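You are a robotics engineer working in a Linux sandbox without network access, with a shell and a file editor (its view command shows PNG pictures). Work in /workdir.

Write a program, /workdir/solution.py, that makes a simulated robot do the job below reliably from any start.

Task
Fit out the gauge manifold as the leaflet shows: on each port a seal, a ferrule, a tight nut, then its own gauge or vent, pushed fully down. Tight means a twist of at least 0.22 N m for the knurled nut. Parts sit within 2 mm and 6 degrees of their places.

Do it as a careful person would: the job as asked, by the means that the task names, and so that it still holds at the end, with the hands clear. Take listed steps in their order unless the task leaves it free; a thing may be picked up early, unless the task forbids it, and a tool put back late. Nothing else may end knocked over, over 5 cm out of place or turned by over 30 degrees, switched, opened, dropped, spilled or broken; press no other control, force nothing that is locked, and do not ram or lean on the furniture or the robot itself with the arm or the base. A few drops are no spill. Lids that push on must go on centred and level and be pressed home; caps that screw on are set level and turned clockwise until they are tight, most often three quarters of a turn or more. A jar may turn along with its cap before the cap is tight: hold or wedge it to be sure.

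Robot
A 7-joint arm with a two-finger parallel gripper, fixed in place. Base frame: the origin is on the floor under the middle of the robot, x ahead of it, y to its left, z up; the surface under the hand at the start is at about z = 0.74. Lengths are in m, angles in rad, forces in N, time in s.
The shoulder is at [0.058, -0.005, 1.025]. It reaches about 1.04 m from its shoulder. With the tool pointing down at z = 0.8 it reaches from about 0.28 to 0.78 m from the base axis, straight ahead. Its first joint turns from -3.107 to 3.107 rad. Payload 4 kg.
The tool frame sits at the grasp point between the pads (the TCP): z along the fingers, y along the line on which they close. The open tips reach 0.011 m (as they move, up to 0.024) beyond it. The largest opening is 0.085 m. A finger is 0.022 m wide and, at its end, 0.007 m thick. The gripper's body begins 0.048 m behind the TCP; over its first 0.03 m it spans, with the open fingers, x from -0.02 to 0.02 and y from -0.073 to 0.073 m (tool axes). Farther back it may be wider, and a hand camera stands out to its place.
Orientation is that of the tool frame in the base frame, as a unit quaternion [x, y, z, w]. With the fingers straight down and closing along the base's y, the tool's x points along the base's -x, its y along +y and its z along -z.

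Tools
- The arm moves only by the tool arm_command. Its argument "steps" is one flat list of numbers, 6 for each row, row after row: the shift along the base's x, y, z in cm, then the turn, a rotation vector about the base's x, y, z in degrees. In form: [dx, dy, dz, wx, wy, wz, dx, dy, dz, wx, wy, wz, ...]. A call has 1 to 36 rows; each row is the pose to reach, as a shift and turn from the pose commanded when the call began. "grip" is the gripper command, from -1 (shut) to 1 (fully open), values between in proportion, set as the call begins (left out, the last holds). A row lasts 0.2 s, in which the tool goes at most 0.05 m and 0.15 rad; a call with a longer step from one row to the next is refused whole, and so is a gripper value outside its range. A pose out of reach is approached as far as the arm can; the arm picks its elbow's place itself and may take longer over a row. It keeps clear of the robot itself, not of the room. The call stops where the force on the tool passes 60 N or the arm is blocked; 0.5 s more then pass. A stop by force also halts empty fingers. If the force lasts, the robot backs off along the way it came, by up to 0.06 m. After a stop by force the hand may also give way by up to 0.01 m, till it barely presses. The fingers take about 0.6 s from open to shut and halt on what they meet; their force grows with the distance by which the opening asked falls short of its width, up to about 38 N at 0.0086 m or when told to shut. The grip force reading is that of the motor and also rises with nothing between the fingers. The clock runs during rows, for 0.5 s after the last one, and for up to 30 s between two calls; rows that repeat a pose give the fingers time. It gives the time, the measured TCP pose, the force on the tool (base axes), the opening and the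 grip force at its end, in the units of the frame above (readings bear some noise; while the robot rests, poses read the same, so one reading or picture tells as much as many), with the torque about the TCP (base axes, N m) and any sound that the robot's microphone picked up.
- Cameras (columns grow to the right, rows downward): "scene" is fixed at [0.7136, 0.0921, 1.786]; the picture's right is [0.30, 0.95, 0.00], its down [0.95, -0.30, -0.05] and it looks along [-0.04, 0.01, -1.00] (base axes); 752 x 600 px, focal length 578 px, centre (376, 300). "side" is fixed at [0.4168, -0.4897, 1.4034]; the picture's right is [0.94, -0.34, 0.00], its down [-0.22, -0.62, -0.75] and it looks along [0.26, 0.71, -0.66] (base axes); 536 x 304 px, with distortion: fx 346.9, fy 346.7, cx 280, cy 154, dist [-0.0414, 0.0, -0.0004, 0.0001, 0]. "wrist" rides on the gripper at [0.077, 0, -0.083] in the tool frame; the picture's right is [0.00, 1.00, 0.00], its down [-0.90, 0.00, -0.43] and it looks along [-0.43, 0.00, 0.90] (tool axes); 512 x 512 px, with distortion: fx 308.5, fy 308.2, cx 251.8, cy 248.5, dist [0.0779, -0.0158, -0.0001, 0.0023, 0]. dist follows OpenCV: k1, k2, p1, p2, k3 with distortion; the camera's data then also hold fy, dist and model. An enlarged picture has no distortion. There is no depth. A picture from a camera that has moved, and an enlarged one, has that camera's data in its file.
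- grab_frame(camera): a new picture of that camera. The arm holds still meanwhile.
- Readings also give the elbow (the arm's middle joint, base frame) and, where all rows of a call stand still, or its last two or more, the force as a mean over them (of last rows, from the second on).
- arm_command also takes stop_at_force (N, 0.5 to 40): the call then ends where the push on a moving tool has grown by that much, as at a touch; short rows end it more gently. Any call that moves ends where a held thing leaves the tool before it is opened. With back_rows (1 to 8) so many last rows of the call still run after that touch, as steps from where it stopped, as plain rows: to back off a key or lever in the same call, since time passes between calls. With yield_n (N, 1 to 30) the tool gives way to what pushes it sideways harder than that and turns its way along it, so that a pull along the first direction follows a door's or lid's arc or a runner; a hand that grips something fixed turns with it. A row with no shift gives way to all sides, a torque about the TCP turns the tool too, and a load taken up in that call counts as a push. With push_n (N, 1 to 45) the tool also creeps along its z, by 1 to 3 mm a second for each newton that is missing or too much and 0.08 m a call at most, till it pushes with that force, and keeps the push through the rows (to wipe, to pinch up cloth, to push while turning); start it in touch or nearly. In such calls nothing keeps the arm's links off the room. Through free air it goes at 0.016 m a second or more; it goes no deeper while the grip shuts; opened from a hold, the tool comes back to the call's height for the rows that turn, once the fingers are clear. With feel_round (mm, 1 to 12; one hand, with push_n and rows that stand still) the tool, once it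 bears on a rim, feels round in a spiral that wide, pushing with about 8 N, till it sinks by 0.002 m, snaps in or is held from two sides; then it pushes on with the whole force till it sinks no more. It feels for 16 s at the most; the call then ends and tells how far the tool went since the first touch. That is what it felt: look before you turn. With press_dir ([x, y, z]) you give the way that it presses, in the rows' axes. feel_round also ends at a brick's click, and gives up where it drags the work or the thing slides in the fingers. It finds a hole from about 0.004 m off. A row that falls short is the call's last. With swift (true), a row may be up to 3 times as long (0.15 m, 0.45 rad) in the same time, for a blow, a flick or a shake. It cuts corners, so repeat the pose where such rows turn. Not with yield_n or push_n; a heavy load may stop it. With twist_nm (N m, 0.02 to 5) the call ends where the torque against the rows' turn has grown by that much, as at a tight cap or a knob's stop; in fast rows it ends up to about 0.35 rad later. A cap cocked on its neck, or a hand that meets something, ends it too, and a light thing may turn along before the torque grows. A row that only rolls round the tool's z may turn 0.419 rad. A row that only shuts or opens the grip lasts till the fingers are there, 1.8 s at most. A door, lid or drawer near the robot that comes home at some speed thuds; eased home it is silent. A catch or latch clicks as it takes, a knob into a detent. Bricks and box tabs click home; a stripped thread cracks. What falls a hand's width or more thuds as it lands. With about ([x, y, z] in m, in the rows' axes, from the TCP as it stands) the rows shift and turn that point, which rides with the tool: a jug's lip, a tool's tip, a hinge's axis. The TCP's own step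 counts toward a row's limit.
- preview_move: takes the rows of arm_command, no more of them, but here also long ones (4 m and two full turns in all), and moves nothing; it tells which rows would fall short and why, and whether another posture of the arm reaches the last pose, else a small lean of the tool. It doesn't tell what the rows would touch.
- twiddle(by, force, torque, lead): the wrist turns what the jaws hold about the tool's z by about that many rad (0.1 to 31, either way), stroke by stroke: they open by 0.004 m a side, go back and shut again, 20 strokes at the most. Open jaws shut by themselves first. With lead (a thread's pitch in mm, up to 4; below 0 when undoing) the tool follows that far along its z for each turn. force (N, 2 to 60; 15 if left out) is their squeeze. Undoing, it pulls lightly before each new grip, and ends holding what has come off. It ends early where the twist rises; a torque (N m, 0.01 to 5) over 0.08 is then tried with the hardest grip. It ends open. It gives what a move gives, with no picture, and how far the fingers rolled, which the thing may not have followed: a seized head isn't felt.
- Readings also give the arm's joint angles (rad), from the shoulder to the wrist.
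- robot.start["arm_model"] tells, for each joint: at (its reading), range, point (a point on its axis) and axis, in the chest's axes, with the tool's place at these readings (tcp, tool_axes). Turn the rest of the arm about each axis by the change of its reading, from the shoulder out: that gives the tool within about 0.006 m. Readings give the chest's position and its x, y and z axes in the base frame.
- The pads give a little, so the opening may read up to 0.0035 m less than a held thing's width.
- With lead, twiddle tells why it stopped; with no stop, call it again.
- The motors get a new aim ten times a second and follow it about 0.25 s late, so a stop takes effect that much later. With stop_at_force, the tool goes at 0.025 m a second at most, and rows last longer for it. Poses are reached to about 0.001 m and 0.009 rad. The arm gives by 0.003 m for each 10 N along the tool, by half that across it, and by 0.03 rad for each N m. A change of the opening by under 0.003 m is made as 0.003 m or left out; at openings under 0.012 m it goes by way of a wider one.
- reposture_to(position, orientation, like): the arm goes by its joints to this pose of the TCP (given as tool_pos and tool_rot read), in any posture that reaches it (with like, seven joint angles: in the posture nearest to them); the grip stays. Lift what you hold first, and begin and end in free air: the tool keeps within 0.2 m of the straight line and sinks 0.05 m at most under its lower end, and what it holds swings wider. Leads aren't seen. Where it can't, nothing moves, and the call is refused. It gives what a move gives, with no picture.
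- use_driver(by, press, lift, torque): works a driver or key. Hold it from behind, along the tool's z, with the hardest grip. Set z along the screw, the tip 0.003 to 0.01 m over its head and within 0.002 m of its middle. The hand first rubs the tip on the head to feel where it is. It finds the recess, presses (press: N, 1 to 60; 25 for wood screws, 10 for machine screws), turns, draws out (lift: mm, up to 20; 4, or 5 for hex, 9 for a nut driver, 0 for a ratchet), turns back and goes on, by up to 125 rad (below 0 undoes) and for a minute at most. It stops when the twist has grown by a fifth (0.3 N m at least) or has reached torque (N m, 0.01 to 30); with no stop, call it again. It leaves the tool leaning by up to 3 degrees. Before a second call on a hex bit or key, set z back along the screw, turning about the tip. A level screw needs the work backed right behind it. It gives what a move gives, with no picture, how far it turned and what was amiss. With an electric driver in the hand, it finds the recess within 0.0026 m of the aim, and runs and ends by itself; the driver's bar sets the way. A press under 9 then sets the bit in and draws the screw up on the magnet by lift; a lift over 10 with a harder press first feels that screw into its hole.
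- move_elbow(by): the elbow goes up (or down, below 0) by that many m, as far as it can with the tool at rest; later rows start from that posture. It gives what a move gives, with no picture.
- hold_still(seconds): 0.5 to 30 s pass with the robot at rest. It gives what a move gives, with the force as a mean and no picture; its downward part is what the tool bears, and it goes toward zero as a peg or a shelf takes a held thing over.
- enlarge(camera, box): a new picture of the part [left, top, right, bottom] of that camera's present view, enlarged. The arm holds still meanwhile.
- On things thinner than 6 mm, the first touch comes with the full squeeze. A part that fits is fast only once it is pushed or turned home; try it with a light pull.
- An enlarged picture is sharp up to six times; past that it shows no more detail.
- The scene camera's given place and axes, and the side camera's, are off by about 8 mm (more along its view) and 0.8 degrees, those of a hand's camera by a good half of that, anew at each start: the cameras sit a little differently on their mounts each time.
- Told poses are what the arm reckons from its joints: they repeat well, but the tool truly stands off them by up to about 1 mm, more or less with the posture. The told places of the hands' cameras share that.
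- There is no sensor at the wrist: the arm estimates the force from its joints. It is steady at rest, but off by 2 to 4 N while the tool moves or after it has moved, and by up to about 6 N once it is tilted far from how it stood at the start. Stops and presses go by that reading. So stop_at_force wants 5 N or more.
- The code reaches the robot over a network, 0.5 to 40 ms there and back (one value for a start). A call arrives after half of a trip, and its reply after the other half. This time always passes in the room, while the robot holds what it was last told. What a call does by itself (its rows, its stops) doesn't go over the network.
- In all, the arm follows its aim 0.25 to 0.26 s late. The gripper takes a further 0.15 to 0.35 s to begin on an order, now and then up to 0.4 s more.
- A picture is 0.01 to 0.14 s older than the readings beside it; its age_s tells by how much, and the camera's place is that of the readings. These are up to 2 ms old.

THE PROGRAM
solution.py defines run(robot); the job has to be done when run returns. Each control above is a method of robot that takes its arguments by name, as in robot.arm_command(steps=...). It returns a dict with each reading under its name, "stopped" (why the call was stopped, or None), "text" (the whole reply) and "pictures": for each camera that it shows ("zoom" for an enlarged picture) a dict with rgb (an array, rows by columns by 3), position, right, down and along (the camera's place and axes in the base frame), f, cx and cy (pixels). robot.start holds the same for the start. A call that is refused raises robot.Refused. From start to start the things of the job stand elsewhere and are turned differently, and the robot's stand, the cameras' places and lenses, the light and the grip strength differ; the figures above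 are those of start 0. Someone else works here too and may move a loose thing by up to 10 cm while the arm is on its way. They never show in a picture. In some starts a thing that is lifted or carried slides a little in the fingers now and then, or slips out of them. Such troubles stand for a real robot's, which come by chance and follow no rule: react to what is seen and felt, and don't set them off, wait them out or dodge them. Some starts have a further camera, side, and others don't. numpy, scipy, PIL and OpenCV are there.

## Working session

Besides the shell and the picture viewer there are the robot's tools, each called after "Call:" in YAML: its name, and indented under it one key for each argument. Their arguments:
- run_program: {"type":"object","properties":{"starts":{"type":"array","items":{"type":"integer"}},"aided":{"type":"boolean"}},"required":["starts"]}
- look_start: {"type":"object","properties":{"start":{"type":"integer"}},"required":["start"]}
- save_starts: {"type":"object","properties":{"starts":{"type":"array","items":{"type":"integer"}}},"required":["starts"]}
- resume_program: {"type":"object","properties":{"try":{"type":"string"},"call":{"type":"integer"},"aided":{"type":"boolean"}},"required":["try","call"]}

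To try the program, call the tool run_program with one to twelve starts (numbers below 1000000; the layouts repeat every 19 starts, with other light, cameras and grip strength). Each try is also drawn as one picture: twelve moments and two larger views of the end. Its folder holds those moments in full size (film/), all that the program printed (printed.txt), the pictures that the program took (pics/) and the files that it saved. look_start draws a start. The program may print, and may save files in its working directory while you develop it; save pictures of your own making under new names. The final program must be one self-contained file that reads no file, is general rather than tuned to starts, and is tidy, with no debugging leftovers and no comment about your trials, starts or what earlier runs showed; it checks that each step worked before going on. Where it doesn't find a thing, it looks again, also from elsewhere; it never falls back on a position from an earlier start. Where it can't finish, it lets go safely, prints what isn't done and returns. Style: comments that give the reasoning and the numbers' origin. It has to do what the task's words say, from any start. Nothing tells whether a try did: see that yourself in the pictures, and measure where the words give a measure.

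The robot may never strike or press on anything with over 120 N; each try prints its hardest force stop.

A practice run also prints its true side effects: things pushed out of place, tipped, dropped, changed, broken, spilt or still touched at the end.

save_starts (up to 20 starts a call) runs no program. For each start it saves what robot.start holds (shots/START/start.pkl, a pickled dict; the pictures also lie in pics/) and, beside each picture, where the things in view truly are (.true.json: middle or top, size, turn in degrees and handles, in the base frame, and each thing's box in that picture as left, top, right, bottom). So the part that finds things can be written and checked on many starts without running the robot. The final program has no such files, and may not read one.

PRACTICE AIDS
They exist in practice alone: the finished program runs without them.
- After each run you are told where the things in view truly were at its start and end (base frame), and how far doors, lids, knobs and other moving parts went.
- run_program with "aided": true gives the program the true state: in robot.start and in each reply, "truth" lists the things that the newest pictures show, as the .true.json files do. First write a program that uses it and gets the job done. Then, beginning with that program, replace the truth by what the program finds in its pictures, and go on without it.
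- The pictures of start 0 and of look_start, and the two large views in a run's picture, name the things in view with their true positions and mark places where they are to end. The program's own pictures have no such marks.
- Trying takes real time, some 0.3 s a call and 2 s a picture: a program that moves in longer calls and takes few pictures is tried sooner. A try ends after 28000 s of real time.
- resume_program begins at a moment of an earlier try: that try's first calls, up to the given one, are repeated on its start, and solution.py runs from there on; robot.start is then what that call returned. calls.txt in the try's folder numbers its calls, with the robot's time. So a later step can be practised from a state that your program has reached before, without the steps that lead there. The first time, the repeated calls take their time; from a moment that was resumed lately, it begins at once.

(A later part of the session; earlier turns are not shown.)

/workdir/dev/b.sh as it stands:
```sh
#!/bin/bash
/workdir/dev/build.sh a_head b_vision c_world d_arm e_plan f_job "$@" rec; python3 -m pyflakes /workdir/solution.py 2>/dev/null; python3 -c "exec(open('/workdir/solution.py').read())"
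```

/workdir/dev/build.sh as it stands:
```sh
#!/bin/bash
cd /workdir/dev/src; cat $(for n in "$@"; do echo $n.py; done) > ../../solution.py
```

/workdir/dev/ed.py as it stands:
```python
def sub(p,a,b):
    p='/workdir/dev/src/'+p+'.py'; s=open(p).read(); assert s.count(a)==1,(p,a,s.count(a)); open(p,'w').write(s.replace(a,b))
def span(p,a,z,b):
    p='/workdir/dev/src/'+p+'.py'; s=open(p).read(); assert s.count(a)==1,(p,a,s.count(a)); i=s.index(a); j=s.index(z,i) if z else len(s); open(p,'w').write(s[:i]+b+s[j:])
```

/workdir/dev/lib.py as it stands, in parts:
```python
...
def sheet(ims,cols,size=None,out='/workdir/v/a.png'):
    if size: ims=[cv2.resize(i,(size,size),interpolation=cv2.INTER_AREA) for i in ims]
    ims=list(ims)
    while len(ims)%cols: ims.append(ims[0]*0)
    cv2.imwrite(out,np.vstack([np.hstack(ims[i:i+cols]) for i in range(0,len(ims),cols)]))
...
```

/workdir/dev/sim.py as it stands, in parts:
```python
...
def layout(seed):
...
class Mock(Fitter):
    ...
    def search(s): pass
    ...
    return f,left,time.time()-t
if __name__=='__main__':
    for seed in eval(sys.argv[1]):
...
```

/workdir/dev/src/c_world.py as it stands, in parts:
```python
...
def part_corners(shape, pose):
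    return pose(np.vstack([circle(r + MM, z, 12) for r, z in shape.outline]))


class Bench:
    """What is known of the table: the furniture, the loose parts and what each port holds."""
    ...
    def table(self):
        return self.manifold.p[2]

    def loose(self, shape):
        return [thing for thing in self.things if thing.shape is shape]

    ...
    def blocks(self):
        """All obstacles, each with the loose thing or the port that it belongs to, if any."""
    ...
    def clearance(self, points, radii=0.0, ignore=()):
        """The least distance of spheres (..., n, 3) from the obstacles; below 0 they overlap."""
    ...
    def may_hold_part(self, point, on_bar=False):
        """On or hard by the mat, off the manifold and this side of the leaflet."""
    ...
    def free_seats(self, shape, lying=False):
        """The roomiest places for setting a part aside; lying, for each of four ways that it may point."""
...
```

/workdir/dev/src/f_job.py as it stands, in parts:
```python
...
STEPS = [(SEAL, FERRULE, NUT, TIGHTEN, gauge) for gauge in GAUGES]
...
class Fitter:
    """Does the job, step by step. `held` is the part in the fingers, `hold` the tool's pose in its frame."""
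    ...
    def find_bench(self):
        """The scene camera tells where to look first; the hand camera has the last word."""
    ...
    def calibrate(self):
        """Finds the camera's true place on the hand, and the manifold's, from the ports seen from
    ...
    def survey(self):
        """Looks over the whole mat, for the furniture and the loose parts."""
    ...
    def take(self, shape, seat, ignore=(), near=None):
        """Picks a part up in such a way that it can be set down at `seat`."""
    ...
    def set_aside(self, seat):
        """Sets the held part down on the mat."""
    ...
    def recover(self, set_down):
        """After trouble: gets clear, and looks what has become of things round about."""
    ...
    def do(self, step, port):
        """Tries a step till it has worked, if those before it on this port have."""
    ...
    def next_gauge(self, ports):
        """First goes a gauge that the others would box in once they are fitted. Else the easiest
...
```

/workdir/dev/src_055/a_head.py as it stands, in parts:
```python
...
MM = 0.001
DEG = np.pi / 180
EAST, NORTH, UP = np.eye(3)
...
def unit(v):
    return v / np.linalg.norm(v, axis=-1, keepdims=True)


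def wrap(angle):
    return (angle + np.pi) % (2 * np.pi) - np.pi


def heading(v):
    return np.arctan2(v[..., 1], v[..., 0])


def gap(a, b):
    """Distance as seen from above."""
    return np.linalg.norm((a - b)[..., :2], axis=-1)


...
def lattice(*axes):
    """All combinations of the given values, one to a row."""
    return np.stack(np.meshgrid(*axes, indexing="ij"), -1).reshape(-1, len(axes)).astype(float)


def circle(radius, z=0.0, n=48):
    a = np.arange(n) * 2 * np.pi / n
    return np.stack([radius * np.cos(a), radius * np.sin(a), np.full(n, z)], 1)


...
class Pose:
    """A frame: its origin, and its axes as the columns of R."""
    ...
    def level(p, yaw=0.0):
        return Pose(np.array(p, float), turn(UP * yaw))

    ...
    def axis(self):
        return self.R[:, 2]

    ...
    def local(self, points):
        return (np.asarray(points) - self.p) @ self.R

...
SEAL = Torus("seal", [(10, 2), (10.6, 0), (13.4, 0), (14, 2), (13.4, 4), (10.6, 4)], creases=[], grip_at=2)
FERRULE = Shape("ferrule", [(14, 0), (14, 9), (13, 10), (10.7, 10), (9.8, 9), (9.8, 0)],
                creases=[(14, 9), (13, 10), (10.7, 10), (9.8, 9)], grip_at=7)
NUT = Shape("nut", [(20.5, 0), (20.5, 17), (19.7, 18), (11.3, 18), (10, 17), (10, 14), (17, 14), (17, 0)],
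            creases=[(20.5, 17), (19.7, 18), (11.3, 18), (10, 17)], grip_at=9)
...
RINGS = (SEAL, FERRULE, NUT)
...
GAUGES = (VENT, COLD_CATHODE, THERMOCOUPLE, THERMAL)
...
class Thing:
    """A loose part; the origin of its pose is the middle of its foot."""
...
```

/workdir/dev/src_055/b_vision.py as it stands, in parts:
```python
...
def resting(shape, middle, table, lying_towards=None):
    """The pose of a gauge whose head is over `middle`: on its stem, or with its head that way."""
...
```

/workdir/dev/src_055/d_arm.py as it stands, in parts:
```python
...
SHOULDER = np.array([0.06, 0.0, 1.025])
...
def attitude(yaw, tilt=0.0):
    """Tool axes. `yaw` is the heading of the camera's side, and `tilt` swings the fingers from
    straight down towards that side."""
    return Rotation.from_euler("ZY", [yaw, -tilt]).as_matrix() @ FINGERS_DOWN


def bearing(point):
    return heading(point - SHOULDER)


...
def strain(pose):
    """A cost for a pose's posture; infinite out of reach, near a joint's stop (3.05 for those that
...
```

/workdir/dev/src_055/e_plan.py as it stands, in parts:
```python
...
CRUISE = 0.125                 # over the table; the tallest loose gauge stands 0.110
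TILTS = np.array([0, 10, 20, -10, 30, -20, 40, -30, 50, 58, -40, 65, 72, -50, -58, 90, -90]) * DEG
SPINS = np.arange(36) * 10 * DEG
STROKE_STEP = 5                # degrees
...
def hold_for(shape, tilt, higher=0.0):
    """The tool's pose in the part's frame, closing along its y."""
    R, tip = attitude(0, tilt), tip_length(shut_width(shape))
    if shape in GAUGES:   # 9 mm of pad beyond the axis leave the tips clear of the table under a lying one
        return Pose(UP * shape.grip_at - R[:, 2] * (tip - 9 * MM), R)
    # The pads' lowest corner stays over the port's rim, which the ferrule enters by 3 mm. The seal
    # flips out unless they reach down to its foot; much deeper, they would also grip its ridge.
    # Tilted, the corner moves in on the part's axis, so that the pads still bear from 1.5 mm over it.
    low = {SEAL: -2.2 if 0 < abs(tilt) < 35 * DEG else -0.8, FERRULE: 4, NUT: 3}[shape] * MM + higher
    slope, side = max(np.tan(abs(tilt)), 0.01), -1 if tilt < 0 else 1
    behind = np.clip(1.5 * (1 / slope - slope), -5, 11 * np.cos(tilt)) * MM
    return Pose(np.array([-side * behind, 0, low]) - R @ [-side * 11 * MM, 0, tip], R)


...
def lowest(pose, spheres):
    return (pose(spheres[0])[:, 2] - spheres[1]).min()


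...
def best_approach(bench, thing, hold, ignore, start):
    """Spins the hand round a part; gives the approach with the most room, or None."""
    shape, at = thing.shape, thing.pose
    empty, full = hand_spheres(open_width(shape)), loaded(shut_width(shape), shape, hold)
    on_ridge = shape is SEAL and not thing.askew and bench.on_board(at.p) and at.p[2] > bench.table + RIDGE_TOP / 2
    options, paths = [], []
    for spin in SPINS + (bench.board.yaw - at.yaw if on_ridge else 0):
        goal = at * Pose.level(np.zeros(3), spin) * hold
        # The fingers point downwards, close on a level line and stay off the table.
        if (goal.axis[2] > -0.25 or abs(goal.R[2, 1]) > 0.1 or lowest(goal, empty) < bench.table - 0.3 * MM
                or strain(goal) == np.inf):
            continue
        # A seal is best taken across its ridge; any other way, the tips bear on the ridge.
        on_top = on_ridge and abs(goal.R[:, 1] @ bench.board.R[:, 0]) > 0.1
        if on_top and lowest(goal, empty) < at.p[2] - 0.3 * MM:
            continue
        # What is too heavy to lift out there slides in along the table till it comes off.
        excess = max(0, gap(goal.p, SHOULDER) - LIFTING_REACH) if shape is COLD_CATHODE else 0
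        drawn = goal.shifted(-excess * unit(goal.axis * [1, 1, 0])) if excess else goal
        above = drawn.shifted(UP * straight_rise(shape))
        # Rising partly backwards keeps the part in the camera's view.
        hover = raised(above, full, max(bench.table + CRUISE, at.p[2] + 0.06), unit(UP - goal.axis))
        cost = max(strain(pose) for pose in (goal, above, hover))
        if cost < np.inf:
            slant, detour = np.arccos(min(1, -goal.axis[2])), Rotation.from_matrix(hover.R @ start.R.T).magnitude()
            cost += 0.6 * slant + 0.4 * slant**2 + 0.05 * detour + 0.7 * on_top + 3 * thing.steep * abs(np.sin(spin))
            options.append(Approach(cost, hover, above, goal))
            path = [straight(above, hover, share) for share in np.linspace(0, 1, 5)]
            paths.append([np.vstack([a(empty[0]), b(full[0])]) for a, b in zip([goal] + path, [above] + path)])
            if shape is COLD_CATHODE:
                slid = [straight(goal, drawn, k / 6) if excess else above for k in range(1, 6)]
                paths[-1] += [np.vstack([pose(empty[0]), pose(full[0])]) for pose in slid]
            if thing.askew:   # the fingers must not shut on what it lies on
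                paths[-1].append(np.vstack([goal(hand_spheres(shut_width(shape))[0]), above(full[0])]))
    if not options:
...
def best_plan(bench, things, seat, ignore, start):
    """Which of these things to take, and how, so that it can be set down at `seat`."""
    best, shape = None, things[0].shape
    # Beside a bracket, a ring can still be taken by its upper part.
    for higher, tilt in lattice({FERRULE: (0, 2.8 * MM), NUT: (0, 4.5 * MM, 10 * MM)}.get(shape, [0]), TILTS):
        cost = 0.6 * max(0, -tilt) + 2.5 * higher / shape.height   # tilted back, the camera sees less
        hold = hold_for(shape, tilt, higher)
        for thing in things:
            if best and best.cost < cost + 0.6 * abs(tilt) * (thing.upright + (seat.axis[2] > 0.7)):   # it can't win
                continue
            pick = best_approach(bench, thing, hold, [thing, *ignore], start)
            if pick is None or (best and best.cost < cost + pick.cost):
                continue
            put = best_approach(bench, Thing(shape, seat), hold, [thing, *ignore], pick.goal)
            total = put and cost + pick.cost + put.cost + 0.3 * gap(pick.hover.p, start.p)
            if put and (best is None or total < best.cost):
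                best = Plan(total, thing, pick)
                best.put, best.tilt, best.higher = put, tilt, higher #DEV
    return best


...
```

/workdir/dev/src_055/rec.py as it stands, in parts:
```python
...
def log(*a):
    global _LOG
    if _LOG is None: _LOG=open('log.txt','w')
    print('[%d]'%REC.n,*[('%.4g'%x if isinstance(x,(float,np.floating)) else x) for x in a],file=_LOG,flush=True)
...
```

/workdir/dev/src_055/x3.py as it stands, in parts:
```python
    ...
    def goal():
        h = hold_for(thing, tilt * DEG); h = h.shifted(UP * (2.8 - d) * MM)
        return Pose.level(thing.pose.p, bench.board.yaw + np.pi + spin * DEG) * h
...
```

```bash
cd /workdir; cat v/sim_a.txt v/sim_b.txt | wc -l; grep -c FAIL v/sim_a.txt v/sim_b.txt; grep -hv "aside . \[\] $" v/sim_a.txt v/sim_b.txt | cut -c1-420
```

```text
200
v/sim_a.txt:7
v/sim_b.txt:10
17 FAIL [('cold cathode gauge', 1)] 26s aside 0 ['doubt cold cathode gauge', 'TROUBLE there is no room to take the cold cathode gauge', 'doubt cold cathode gauge', 'TROUBLE there is no room to take the cold cathode gauge'] [('cold cathode gauge', [0.162, -0.103], 0.76, np.False_)]
24 ok  19s aside 0 ['REACH 0.737'] 
27 ok  18s aside 0 ['REACH 0.737'] 
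38 FAIL [('vent fitting', 0)] 26s aside 0 ['doubt vent fitting', 'TROUBLE there is no room to take the vent fitting', 'doubt vent fitting', 'TROUBLE there is no room to take the vent fitting'] [('vent fitting', [0.399, -0.125], 0.83, np.False_)]
49 FAIL [('vent fitting', 0)] 21s aside 0 ['doubt vent fitting', 'TROUBLE there is no room to take the vent fitting', 'doubt vent fitting', 'TROUBLE there is no room to take the vent fitting'] [('vent fitting', [0.233, -0.117], 0.84, np.False_)]
71 FAIL [('vent fitting', 0)] 24s aside 0 ['doubt vent fitting', 'TROUBLE there is no room to take the vent fitting', 'doubt vent fitting', 'TROUBLE there is no room to take the vent fitting'] [('vent fitting', [0.159, -0.097], 0.77, np.False_)]
75 FAIL [('cold cathode gauge', 1)] 30s aside 0 ['doubt cold cathode gauge', 'TROUBLE there is no room to take the cold cathode gauge', 'doubt cold cathode gauge', 'TROUBLE there is no room to take the cold cathode gauge'] [('cold cathode gauge', [0.009, 0.081], 0.52, np.False_)]
77 FAIL [('thermal gauge', 3)] 23s aside 0 ['doubt thermal gauge', 'TROUBLE there is no room to take the thermal gauge', 'doubt thermal gauge', 'TROUBLE there is no room to take the thermal gauge'] [('thermal gauge', [0.341, -0.183], 0.93, np.False_)]
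99 ok  25s aside 0 ['doubt ferrule'] 
101 FAIL [('cold cathode gauge', 1)] 20s aside 1 ['doubt cold cathode gauge', 'TROUBLE there is no room to take the cold cathode gauge', 'doubt cold cathode gauge', 'TROUBLE there is no room to take the cold cathode gauge'] [('cold cathode gauge', [0.325, -0.201], 0.97, np.True_)]
103 FAIL [('thermocouple gauge', 2)] 22s aside 0 ['doubt thermocouple gauge', 'TROUBLE there is no room to take the thermocouple gauge', 'doubt thermocouple gauge', 'TROUBLE there is no room to take the thermocouple gauge'] [('thermocouple gauge', [0.136, -0.089], 0.74, np.False_)]
106 FAIL [('cold cathode gauge', 1)] 44s aside 0 ['doubt cold cathode gauge', 'TROUBLE there is no room to take the cold cathode gauge', 'doubt cold cathode gauge', 'TROUBLE there is no room to take the cold cathode gauge'] [('cold cathode gauge', [0.036, -0.073], 0.7, np.False_)]
111 FAIL [('vent fitting', 0)] 17s aside 0 ['doubt vent fitting', 'TROUBLE there is no room to take the vent fitting', 'doubt vent fitting', 'TROUBLE there is no room to take the vent fitting'] [('vent fitting', [0.314, -0.179], 0.91, np.True_)]
132 FAIL [('thermocouple gauge', 2)] 24s aside 0 ['doubt thermocouple gauge', 'TROUBLE there is no room to take the thermocouple gauge', 'doubt thermocouple gauge', 'TROUBLE there is no room to take the thermocouple gauge'] [('thermocouple gauge', [0.28, -0.165], 0.89, np.False_)]
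148 FAIL [('thermal gauge', 3)] 23s aside 0 ['doubt thermal gauge', 'TROUBLE there is no room to take the thermal gauge', 'doubt thermal gauge', 'TROUBLE there is no room to take the thermal gauge'] [('thermal gauge', [0.308, -0.204], 0.92, np.False_)]
157 FAIL [('cold cathode gauge', 1), ('thermal gauge', 3)] 32s aside 0 ['doubt cold cathode gauge', 'TROUBLE there is no room to take the cold cathode gauge', 'doubt cold cathode gauge', 'TROUBLE there is no room to take the cold cathode gauge'] [('cold cathode gauge', [0.371, -0.137], 0.93, np.True_), ('thermal gauge', [0.421, -0.105], 0.93, np.True_)]
164 FAIL [('thermal gauge', 3)] 18s aside 0 ['doubt thermal gauge', 'TROUBLE there is no room to take the thermal gauge', 'doubt thermal gauge', 'TROUBLE there is no room to take the thermal gauge'] [('thermal gauge', [0.312, -0.189], 0.9, np.True_)]
168 FAIL [('cold cathode gauge', 1)] 20s aside 0 ['doubt cold cathode gauge', 'TROUBLE there is no room to take the cold cathode gauge', 'doubt cold cathode gauge', 'TROUBLE there is no room to take the cold cathode gauge'] [('cold cathode gauge', [0.318, -0.148], 0.93, np.False_)]
174 FAIL [('thermocouple gauge', 2)] 22s aside 0 ['doubt thermocouple gauge', 'TROUBLE there is no room to take the thermocouple gauge', 'doubt thermocouple gauge', 'TROUBLE there is no room to take the thermocouple gauge'] [('thermocouple gauge', [0.021, -0.104], 0.72, np.False_)]
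201 FAIL [('thermal gauge', 3)] 25s aside 0 ['doubt thermal gauge', 'TROUBLE there is no room to take the thermal gauge', 'doubt thermal gauge', 'TROUBLE there is no room to take the thermal gauge'] [('thermal gauge', [0.36, -0.211], 1.0, np.False_)]
```

```bash
cd /workdir; cat > dev/sim2.py <<'E'
import sys; sys.path.insert(0,'dev')
exec(open('dev/sim.py').read().split("if __name__")[0])
def draw(b,t,label):
    im=np.full((420,480,3),255,np.uint8); c=t.middle
    px=lambda p:(int(240-(p[1]-c[1])*800),int(190-(p[0]-c[0])*800))
    for (x,y,yaw,hx,hy,r,top),o in sorted(b.blocks(),key=lambda r:r[0][6]):
        P=np.array([px(Pose.level([x,y,0],yaw)(q+d)) for q in lattice([-hx,hx],[-hy,hy],[0]) for d in circle(r+1e-4,n=12)],np.int32)
        g=int(max(0,230-(top-0.74)*800)); cv2.fillConvexPoly(im,cv2.convexHull(P),(0,0,255) if o is t else (g,g,g))
    d=unit((SHOULDER-c)*[1,1,0]); cv2.line(im,px(c+0.15*d),px(c+0.25*d),(255,0,0),2)
    cv2.putText(im,label,(5,410),0,0.55,(200,0,0),1); cv2.rectangle(im,(0,0),(479,419),(0,0,0)); return im
ims=[]
for seed,shape in eval(sys.argv[1]):
    b=layout(seed); t=b.loose(shape)[0]; start=Pose(np.array([0.5,0.1,1.1]),attitude(0,25*DEG))
    def feas(bb): return [int(round(tl/DEG)) for tl in TILTS if best_approach(bb,t,hold_for(shape,tl),[t],start)]
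    e=copy(b); e.things=[t]; n=copy(e); n.leaflet=None; z=copy(n); z.rack=None
    print(seed,shape.name,'up' if t.upright else 'lying, head %.0f from radial'%(wrap(heading(t.pose.axis)-bearing(t.middle))/DEG),'r %.2f'%gap(t.middle,SHOULDER),'all',feas(b),'alone',feas(e),'no leaflet',feas(n),'no rack',feas(z))
    ims.append(draw(b,t,'%d %s'%(seed,shape.name)))
sheet(ims,4)
E
python3 dev/sim2.py "[(101,COLD_CATHODE),(111,VENT),(157,COLD_CATHODE),(164,THERMAL),(17,COLD_CATHODE),(38,VENT),(49,VENT),(71,VENT),(75,COLD_CATHODE),(103,THERMOCOUPLE),(106,COLD_CATHODE),(174,THERMOCOUPLE)]"
```

```text
101 cold cathode gauge up r 0.97 all [] alone [] no leaflet [58, 65, 72, -58] no rack [58, 65, 72, -58]
111 vent fitting up r 0.91 all [] alone [] no leaflet [40, 50, 58, -40, 65, 72, -50, -58] no rack [40, 50, 58, -40, 65, 72, -50, -58]
157 cold cathode gauge up r 0.93 all [65, 72] alone [50, 58, 65, 72, -50, -58] no leaflet [50, 58, 65, 72, -50, -58] no rack [50, 58, 65, 72, -50, -58]
164 thermal gauge up r 0.90 all [] alone [] no leaflet [40, 50, 58, -40, 65, 72, -50, -58] no rack [40, 50, 58, -40, 65, 72, -50, -58]
17 cold cathode gauge lying, head 74 from radial r 0.76 all [] alone [] no leaflet [] no rack []
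38 vent fitting lying, head -98 from radial r 0.83 all [] alone [] no leaflet [] no rack []
49 vent fitting lying, head -108 from radial r 0.84 all [] alone [] no leaflet [] no rack []
71 vent fitting lying, head 168 from radial r 0.77 all [-58] alone [-58] no leaflet [-58] no rack [-58]
75 cold cathode gauge lying, head 19 from radial r 0.52 all [90] alone [90] no leaflet [90] no rack [90]
103 thermocouple gauge lying, head -12 from radial r 0.74 all [] alone [] no leaflet [] no rack []
106 cold cathode gauge lying, head -111 from radial r 0.70 all [] alone [] no leaflet [] no rack []
174 thermocouple gauge lying, head -80 from radial r 0.72 all [] alone [] no leaflet [] no rack []
```

View /workdir/v/a.png

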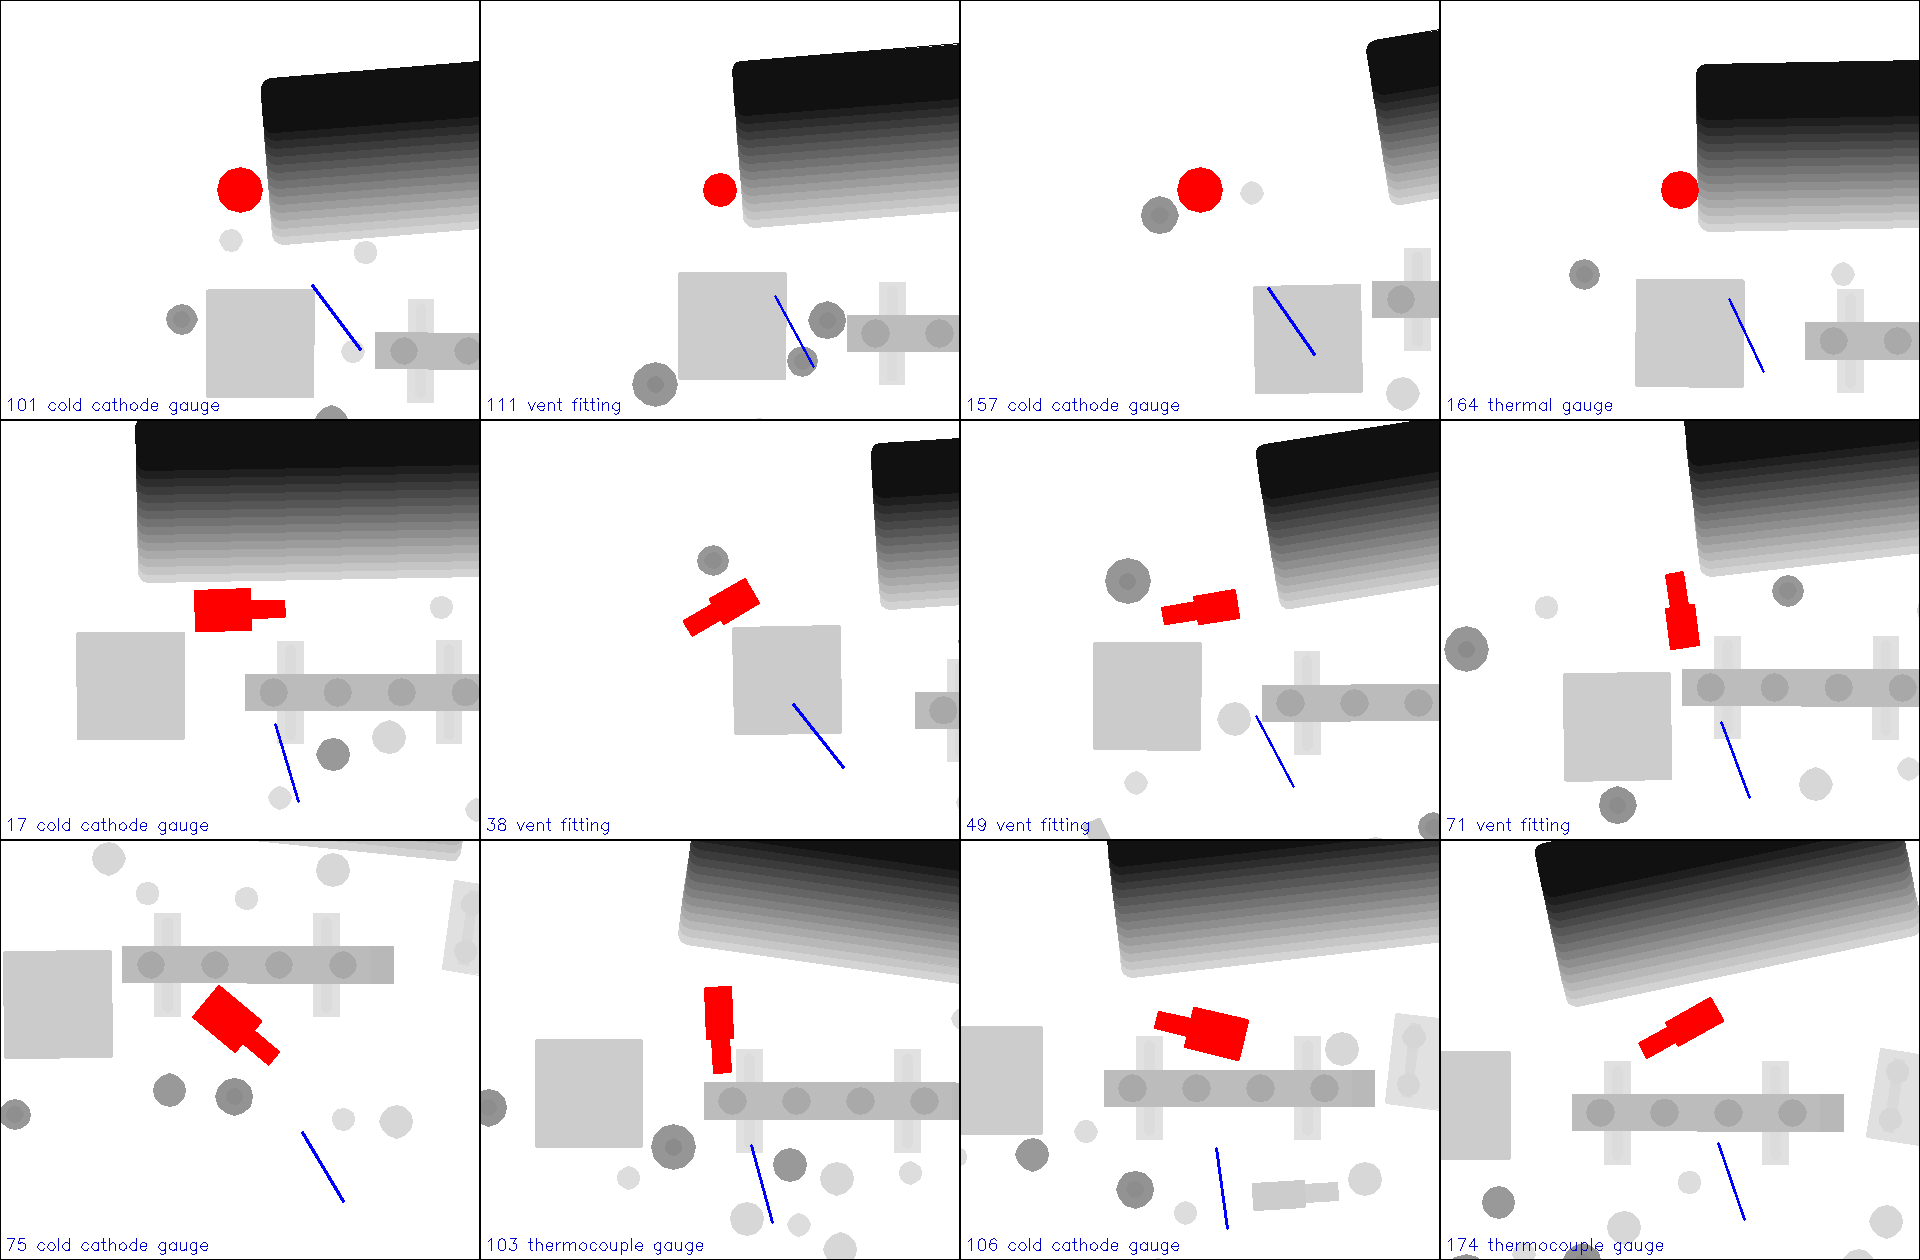

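```bash
cd /workdir; python3 dev/drops.py 038 039 051 053 054 2>/dev/null | grep -A3 -E "^[0-9]+_start[0-9]+ [0-9]+ (vent|cold|thermal|thermocouple)" | cut -c1-170 | head -60; python3 dev/drops.py 038 051 053 | grep -E "^0" | awk '{print $3}' | sort | uniq -c
cat > dev/sim3.py <<'E'
import sys; sys.path.insert(0,'dev')
exec(open('dev/sim.py').read().split("if __name__")[0])
b=Bench(Pose.level([0.0,-2,0.74])); start=Pose(np.array([0.5,0.1,1.1]),attitude(0,25*DEG))
for r in (0.68,0.72,0.76,0.8,0.84,0.88,0.92):
    row=[]
    for shape in GAUGES:
        s=''
        for h in range(0,181,15):
            t=Thing(shape,resting(shape,SHOULDER+[r,0,0],0.74,h*DEG))
            s+='#' if any(best_approach(b,t,hold_for(shape,tl),[t],start) for tl in TILTS) else '.'
        row.append(s)
    print(r,*row)
E
python3 dev/sim3.py
```

```text
038_start69 631 cold t 2.6 calls 1 from [0.449 0.429 0.772] to [0.422 0.443 0.898] w 0.0495 21.7 -> 0.0392 stopped in row 10
       631 [([0.436, 0.46, 0.773], 103)]
       632 [([0.44, 0.464, 0.765], 90)]
038_start75 465 vent t 1.4 calls 1 from [0.485 0.368 0.837] to [0.486 0.37  0.893] w 0.0336 32.4 -> 0.0229 stopped in row 6:
       465 [([0.487, 0.372, 0.786], 0)]
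039_start59 93 seal t 2.3 calls 1 from [ 0.644 -0.118  0.778] to [ 0.645 -0.119  0.889] w 0.0128 32.4 -> 0.0035 stopped in row 8:
       93 [([0.53, -0.162, 0.752], 125)]
--
039_start74 443 cold t 4.4 calls 2 from [0.386 0.379 0.829] to [0.519 0.178 0.952] w 0.0499 33.3 -> 0.0413 stopped in row 8:
       443 [([0.491, 0.243, 0.795], 0)]
       444 [([0.491, 0.242, 0.795], 0)]
039_start88 238 nut t 2.4 calls 1 from [0.652 0.093 0.765] to [0.652 0.093 0.888] w 0.0403 24.0 -> 0.032 stopped in row 9:
--
051_start109 568 thermocouple t 4.7 calls 2 from [0.557 0.421 0.824] to [0.649 0.168 0.947] w 0.0316 16.0 -> 0.0228 stopped in row 9:
       568 [([0.611, 0.188, 0.758], 82)]
       569 [([0.458, 0.192, 0.756], 90)]
       570 [([0.433, 0.193, 0.756], 90)]
--
053_start125 385 cold t 1.4 calls 1 from [0.458 0.311 0.83 ] to [0.457 0.311 0.886] w 0.0499 36.6 -> 0.0407 stopped in row 6:
       385 [([0.455, 0.312, 0.795], 0)]
053_start129 80 seal t 2.4 calls 1 from [ 0.669 -0.192  0.779] to [ 0.669 -0.192  0.89 ] w 0.013 32.2 -> 0.0036 stopped in row 8:
       80 [([0.612, -0.282, 0.753], 118)]
--
053_start131 467 cold t 4.1 calls 2 from [0.387 0.379 0.829] to [0.485 0.256 0.952] w 0.05 29.1 -> 0.0411 stopped in row 5:
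       467 [([0.449, 0.311, 0.795], 0)]
054_start140 56 seal t 3.7 calls 2 from [ 0.675 -0.053  0.778] to [0.652 0.081 0.895] w 0.0131 23.2 -> 0.0044 stopped in row 5:
       56 [([0.675, 0.065, 0.742], 1)]
      3 cold
      7 ferrule
      8 nut
      2 seal
      1 thermocouple
      1 vent
0.68 ############# ############# ############# #############
0.72 ######.###### .......####.. .......####.. .......####..
0.76 ........##### ........####. ........####. ........####.
0.8 ........##### ........##### ........##### ........#####
0.84 .........#### .........#### .........#### .........####
0.88 .........#### .........#### .........#### .........####
0.92 ..........### ..........### ..........### ..........###
```

```bash
cd /workdir; python3 - <<'E'
import sys; sys.path.insert(0,'dev')
from ed import *
sub('e_plan','''TILTS = np.array([0, 10, 20, -10, 30, -20, 40, -30, 50, 58, -40, 65, 72, -50, -58, 90, -90]) * DEG
''','''# The fingers' angle to a part's axis, the likeliest first; from 90 on, they suit only what lies.
TILTS = np.array([0, 10, 20, -10, 30, -20, 40, -30, 50, 58, -40, 65, 72, -50, -58,
                  90, -90, -72, 105, -105, 120, -120, 135, -135]) * DEG
''')
sub('e_plan','''    """The tool's pose in the part's frame, closing along its y."""
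''','''    """The tool's pose in the part's frame, closing along its y; `higher` makes the grasp less deep."""
''')
sub('e_plan','''R[:, 2] * (tip - 9 * MM), R)''','''R[:, 2] * (tip - 9 * MM + higher), R)''')
sub('e_plan','''        # The fingers point downwards, close on a level line and stay off the table.
        if (goal.axis[2] > -0.25 or abs(goal.R[2, 1]) > 0.1 or lowest(goal, empty) < bench.table - 0.3 * MM
                or strain(goal) == np.inf):
            continue
''','''        # The fingers point downwards and close on a level line; round a lying gauge they may lean, for reach.
        lean = abs(goal.R[2, 1])
        if (goal.axis[2] > -0.25 or lean > (0.1 if shape in RINGS else 0.55)
                or lowest(goal, empty) < bench.table - 0.3 * MM or strain(goal) == np.inf):
            continue
''')
sub('e_plan','''            cost += 0.6 * slant + 0.4 * slant**2 + 0.05 * detour + 0.7 * on_top + 3 * thing.steep * abs(np.sin(spin))
''','''            cost += 0.6 * slant + 0.4 * slant**2 + 0.05 * detour + 3 * lean + 0.7 * on_top
            cost += 3 * thing.steep * abs(np.sin(spin))
''')
sub('e_plan','''    # Beside a bracket, a ring can still be taken by its upper part.
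    for higher, tilt in lattice({FERRULE: (0, 2.8 * MM), NUT: (0, 4.5 * MM, 10 * MM)}.get(shape, [0]), TILTS):
        cost = 0.6 * max(0, -tilt) + 2.5 * higher / shape.height   # tilted back, the camera sees less
''','''    # Beside a bracket, a ring can still be taken by its upper part; a lying gauge leaves more room to lean.
    heights = {SEAL: [0], FERRULE: (0, 2.8), NUT: (0, 4.5, 10)}.get(shape, [0] if things[0].upright else (0, 4.5))
    for higher, tilt in lattice(np.array(heights) * MM, TILTS):
        cost = 0.6 * max(0, -tilt) + 2.5 * higher / min(shape.height, NUT.height)   # tilted back, the camera sees less
''')
E
sed -i "s/any(best_approach(b,t,hold_for(shape,tl),\[t\],start) for tl in TILTS) else '.'/any(best_approach(b,t,hold_for(shape,tl),[t],start) for tl in TILTS) else '+' if any(best_approach(b,t,hold_for(shape,tl,0.0045),[t],start) for tl in TILTS) else '.'/" dev/sim3.py; python3 dev/sim3.py
```

```text
0.68 ############# ############# ############# #############
0.72 ############# ############# ############# #############
0.76 ############# ############# ############# #############
0.8 #####+++##### ############# #####+++##### #############
0.84 #####+.++#### ############# ####++.++#### #####+++#####
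0.88 ####.....#### #####+#+##### ###+.....#### ####+.+.+####
0.92 .##.......### ####.....#### ##+.......### ###......+###
```

```bash
cd /workdir; cat > dev/src/x17.py <<'E'

def _work(self):
    self.find_bench(); self.calibrate(); self.survey(); self.search()
    b = self.bench; rng = np.random.default_rng(int(abs(self.arm.mount).sum() * 1e9) % 2**31)
    self.done = {(s, p) for p in range(4) for s in STEPS[p][:4]}
    ports = list(range(4))
    while ports:
        port = self.next_gauge(ports); ports.remove(port); shape = GAUGES[port]
        try:
            for _ in range(150):
                if not b.loose(shape): break
                p = b.manifold([rng.uniform(-0.35, 0.38), rng.uniform(-0.2, 0.15), 0])
                if not 0.73 < gap(p, SHOULDER) < 0.85 or not b.may_hold_part(p): continue
                seat = resting(shape, p, b.table, bearing(p) + rng.uniform(-2, 2))
                if b.clearance(part_corners(shape, seat) * [1, 1, 0] + UP * (b.table + MM)) < 15 * MM: continue
                rng2 = best_plan(b, [Thing(shape, seat)], resting(shape, b.spots[len(b.spots) // 2], b.table, bearing(p) + np.pi), list(b.things), self.arm.pose)
                if not rng2: continue
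                # by way of a near lying place, since no one grasp suits both
                t = b.loose(shape)[0]
                if not best_plan(b, [t], seat, [], self.arm.pose):
                    if t.upright:
                        near = [s for s in b.free_seats(shape, True) if best_plan(b, [t], s, [], self.arm.pose) and best_plan(b, [Thing(shape, s)], seat, [t], self.arm.pose)]
                        if not near: continue
                        self.take(shape, near[0]); self.set_aside(near[0])
                    else: continue
                self.take(shape, seat); self.set_aside(seat)
                log('LAID', shape.name, 'r', gap(p, SHOULDER), 'head', wrap(heading(seat.axis) - bearing(p)) / DEG, b.manifold.local(p))
                b.things = [t for t in b.things if t.shape is not shape]
                self.search()
                break
        except Trouble as e:
            log('HOOK TROUBLE', e); self.recover(True)
        self.do(shape, port)
    self.done |= set()
Fitter.work = _work
E
dev/b.sh x17
```

```text
(no output)
```

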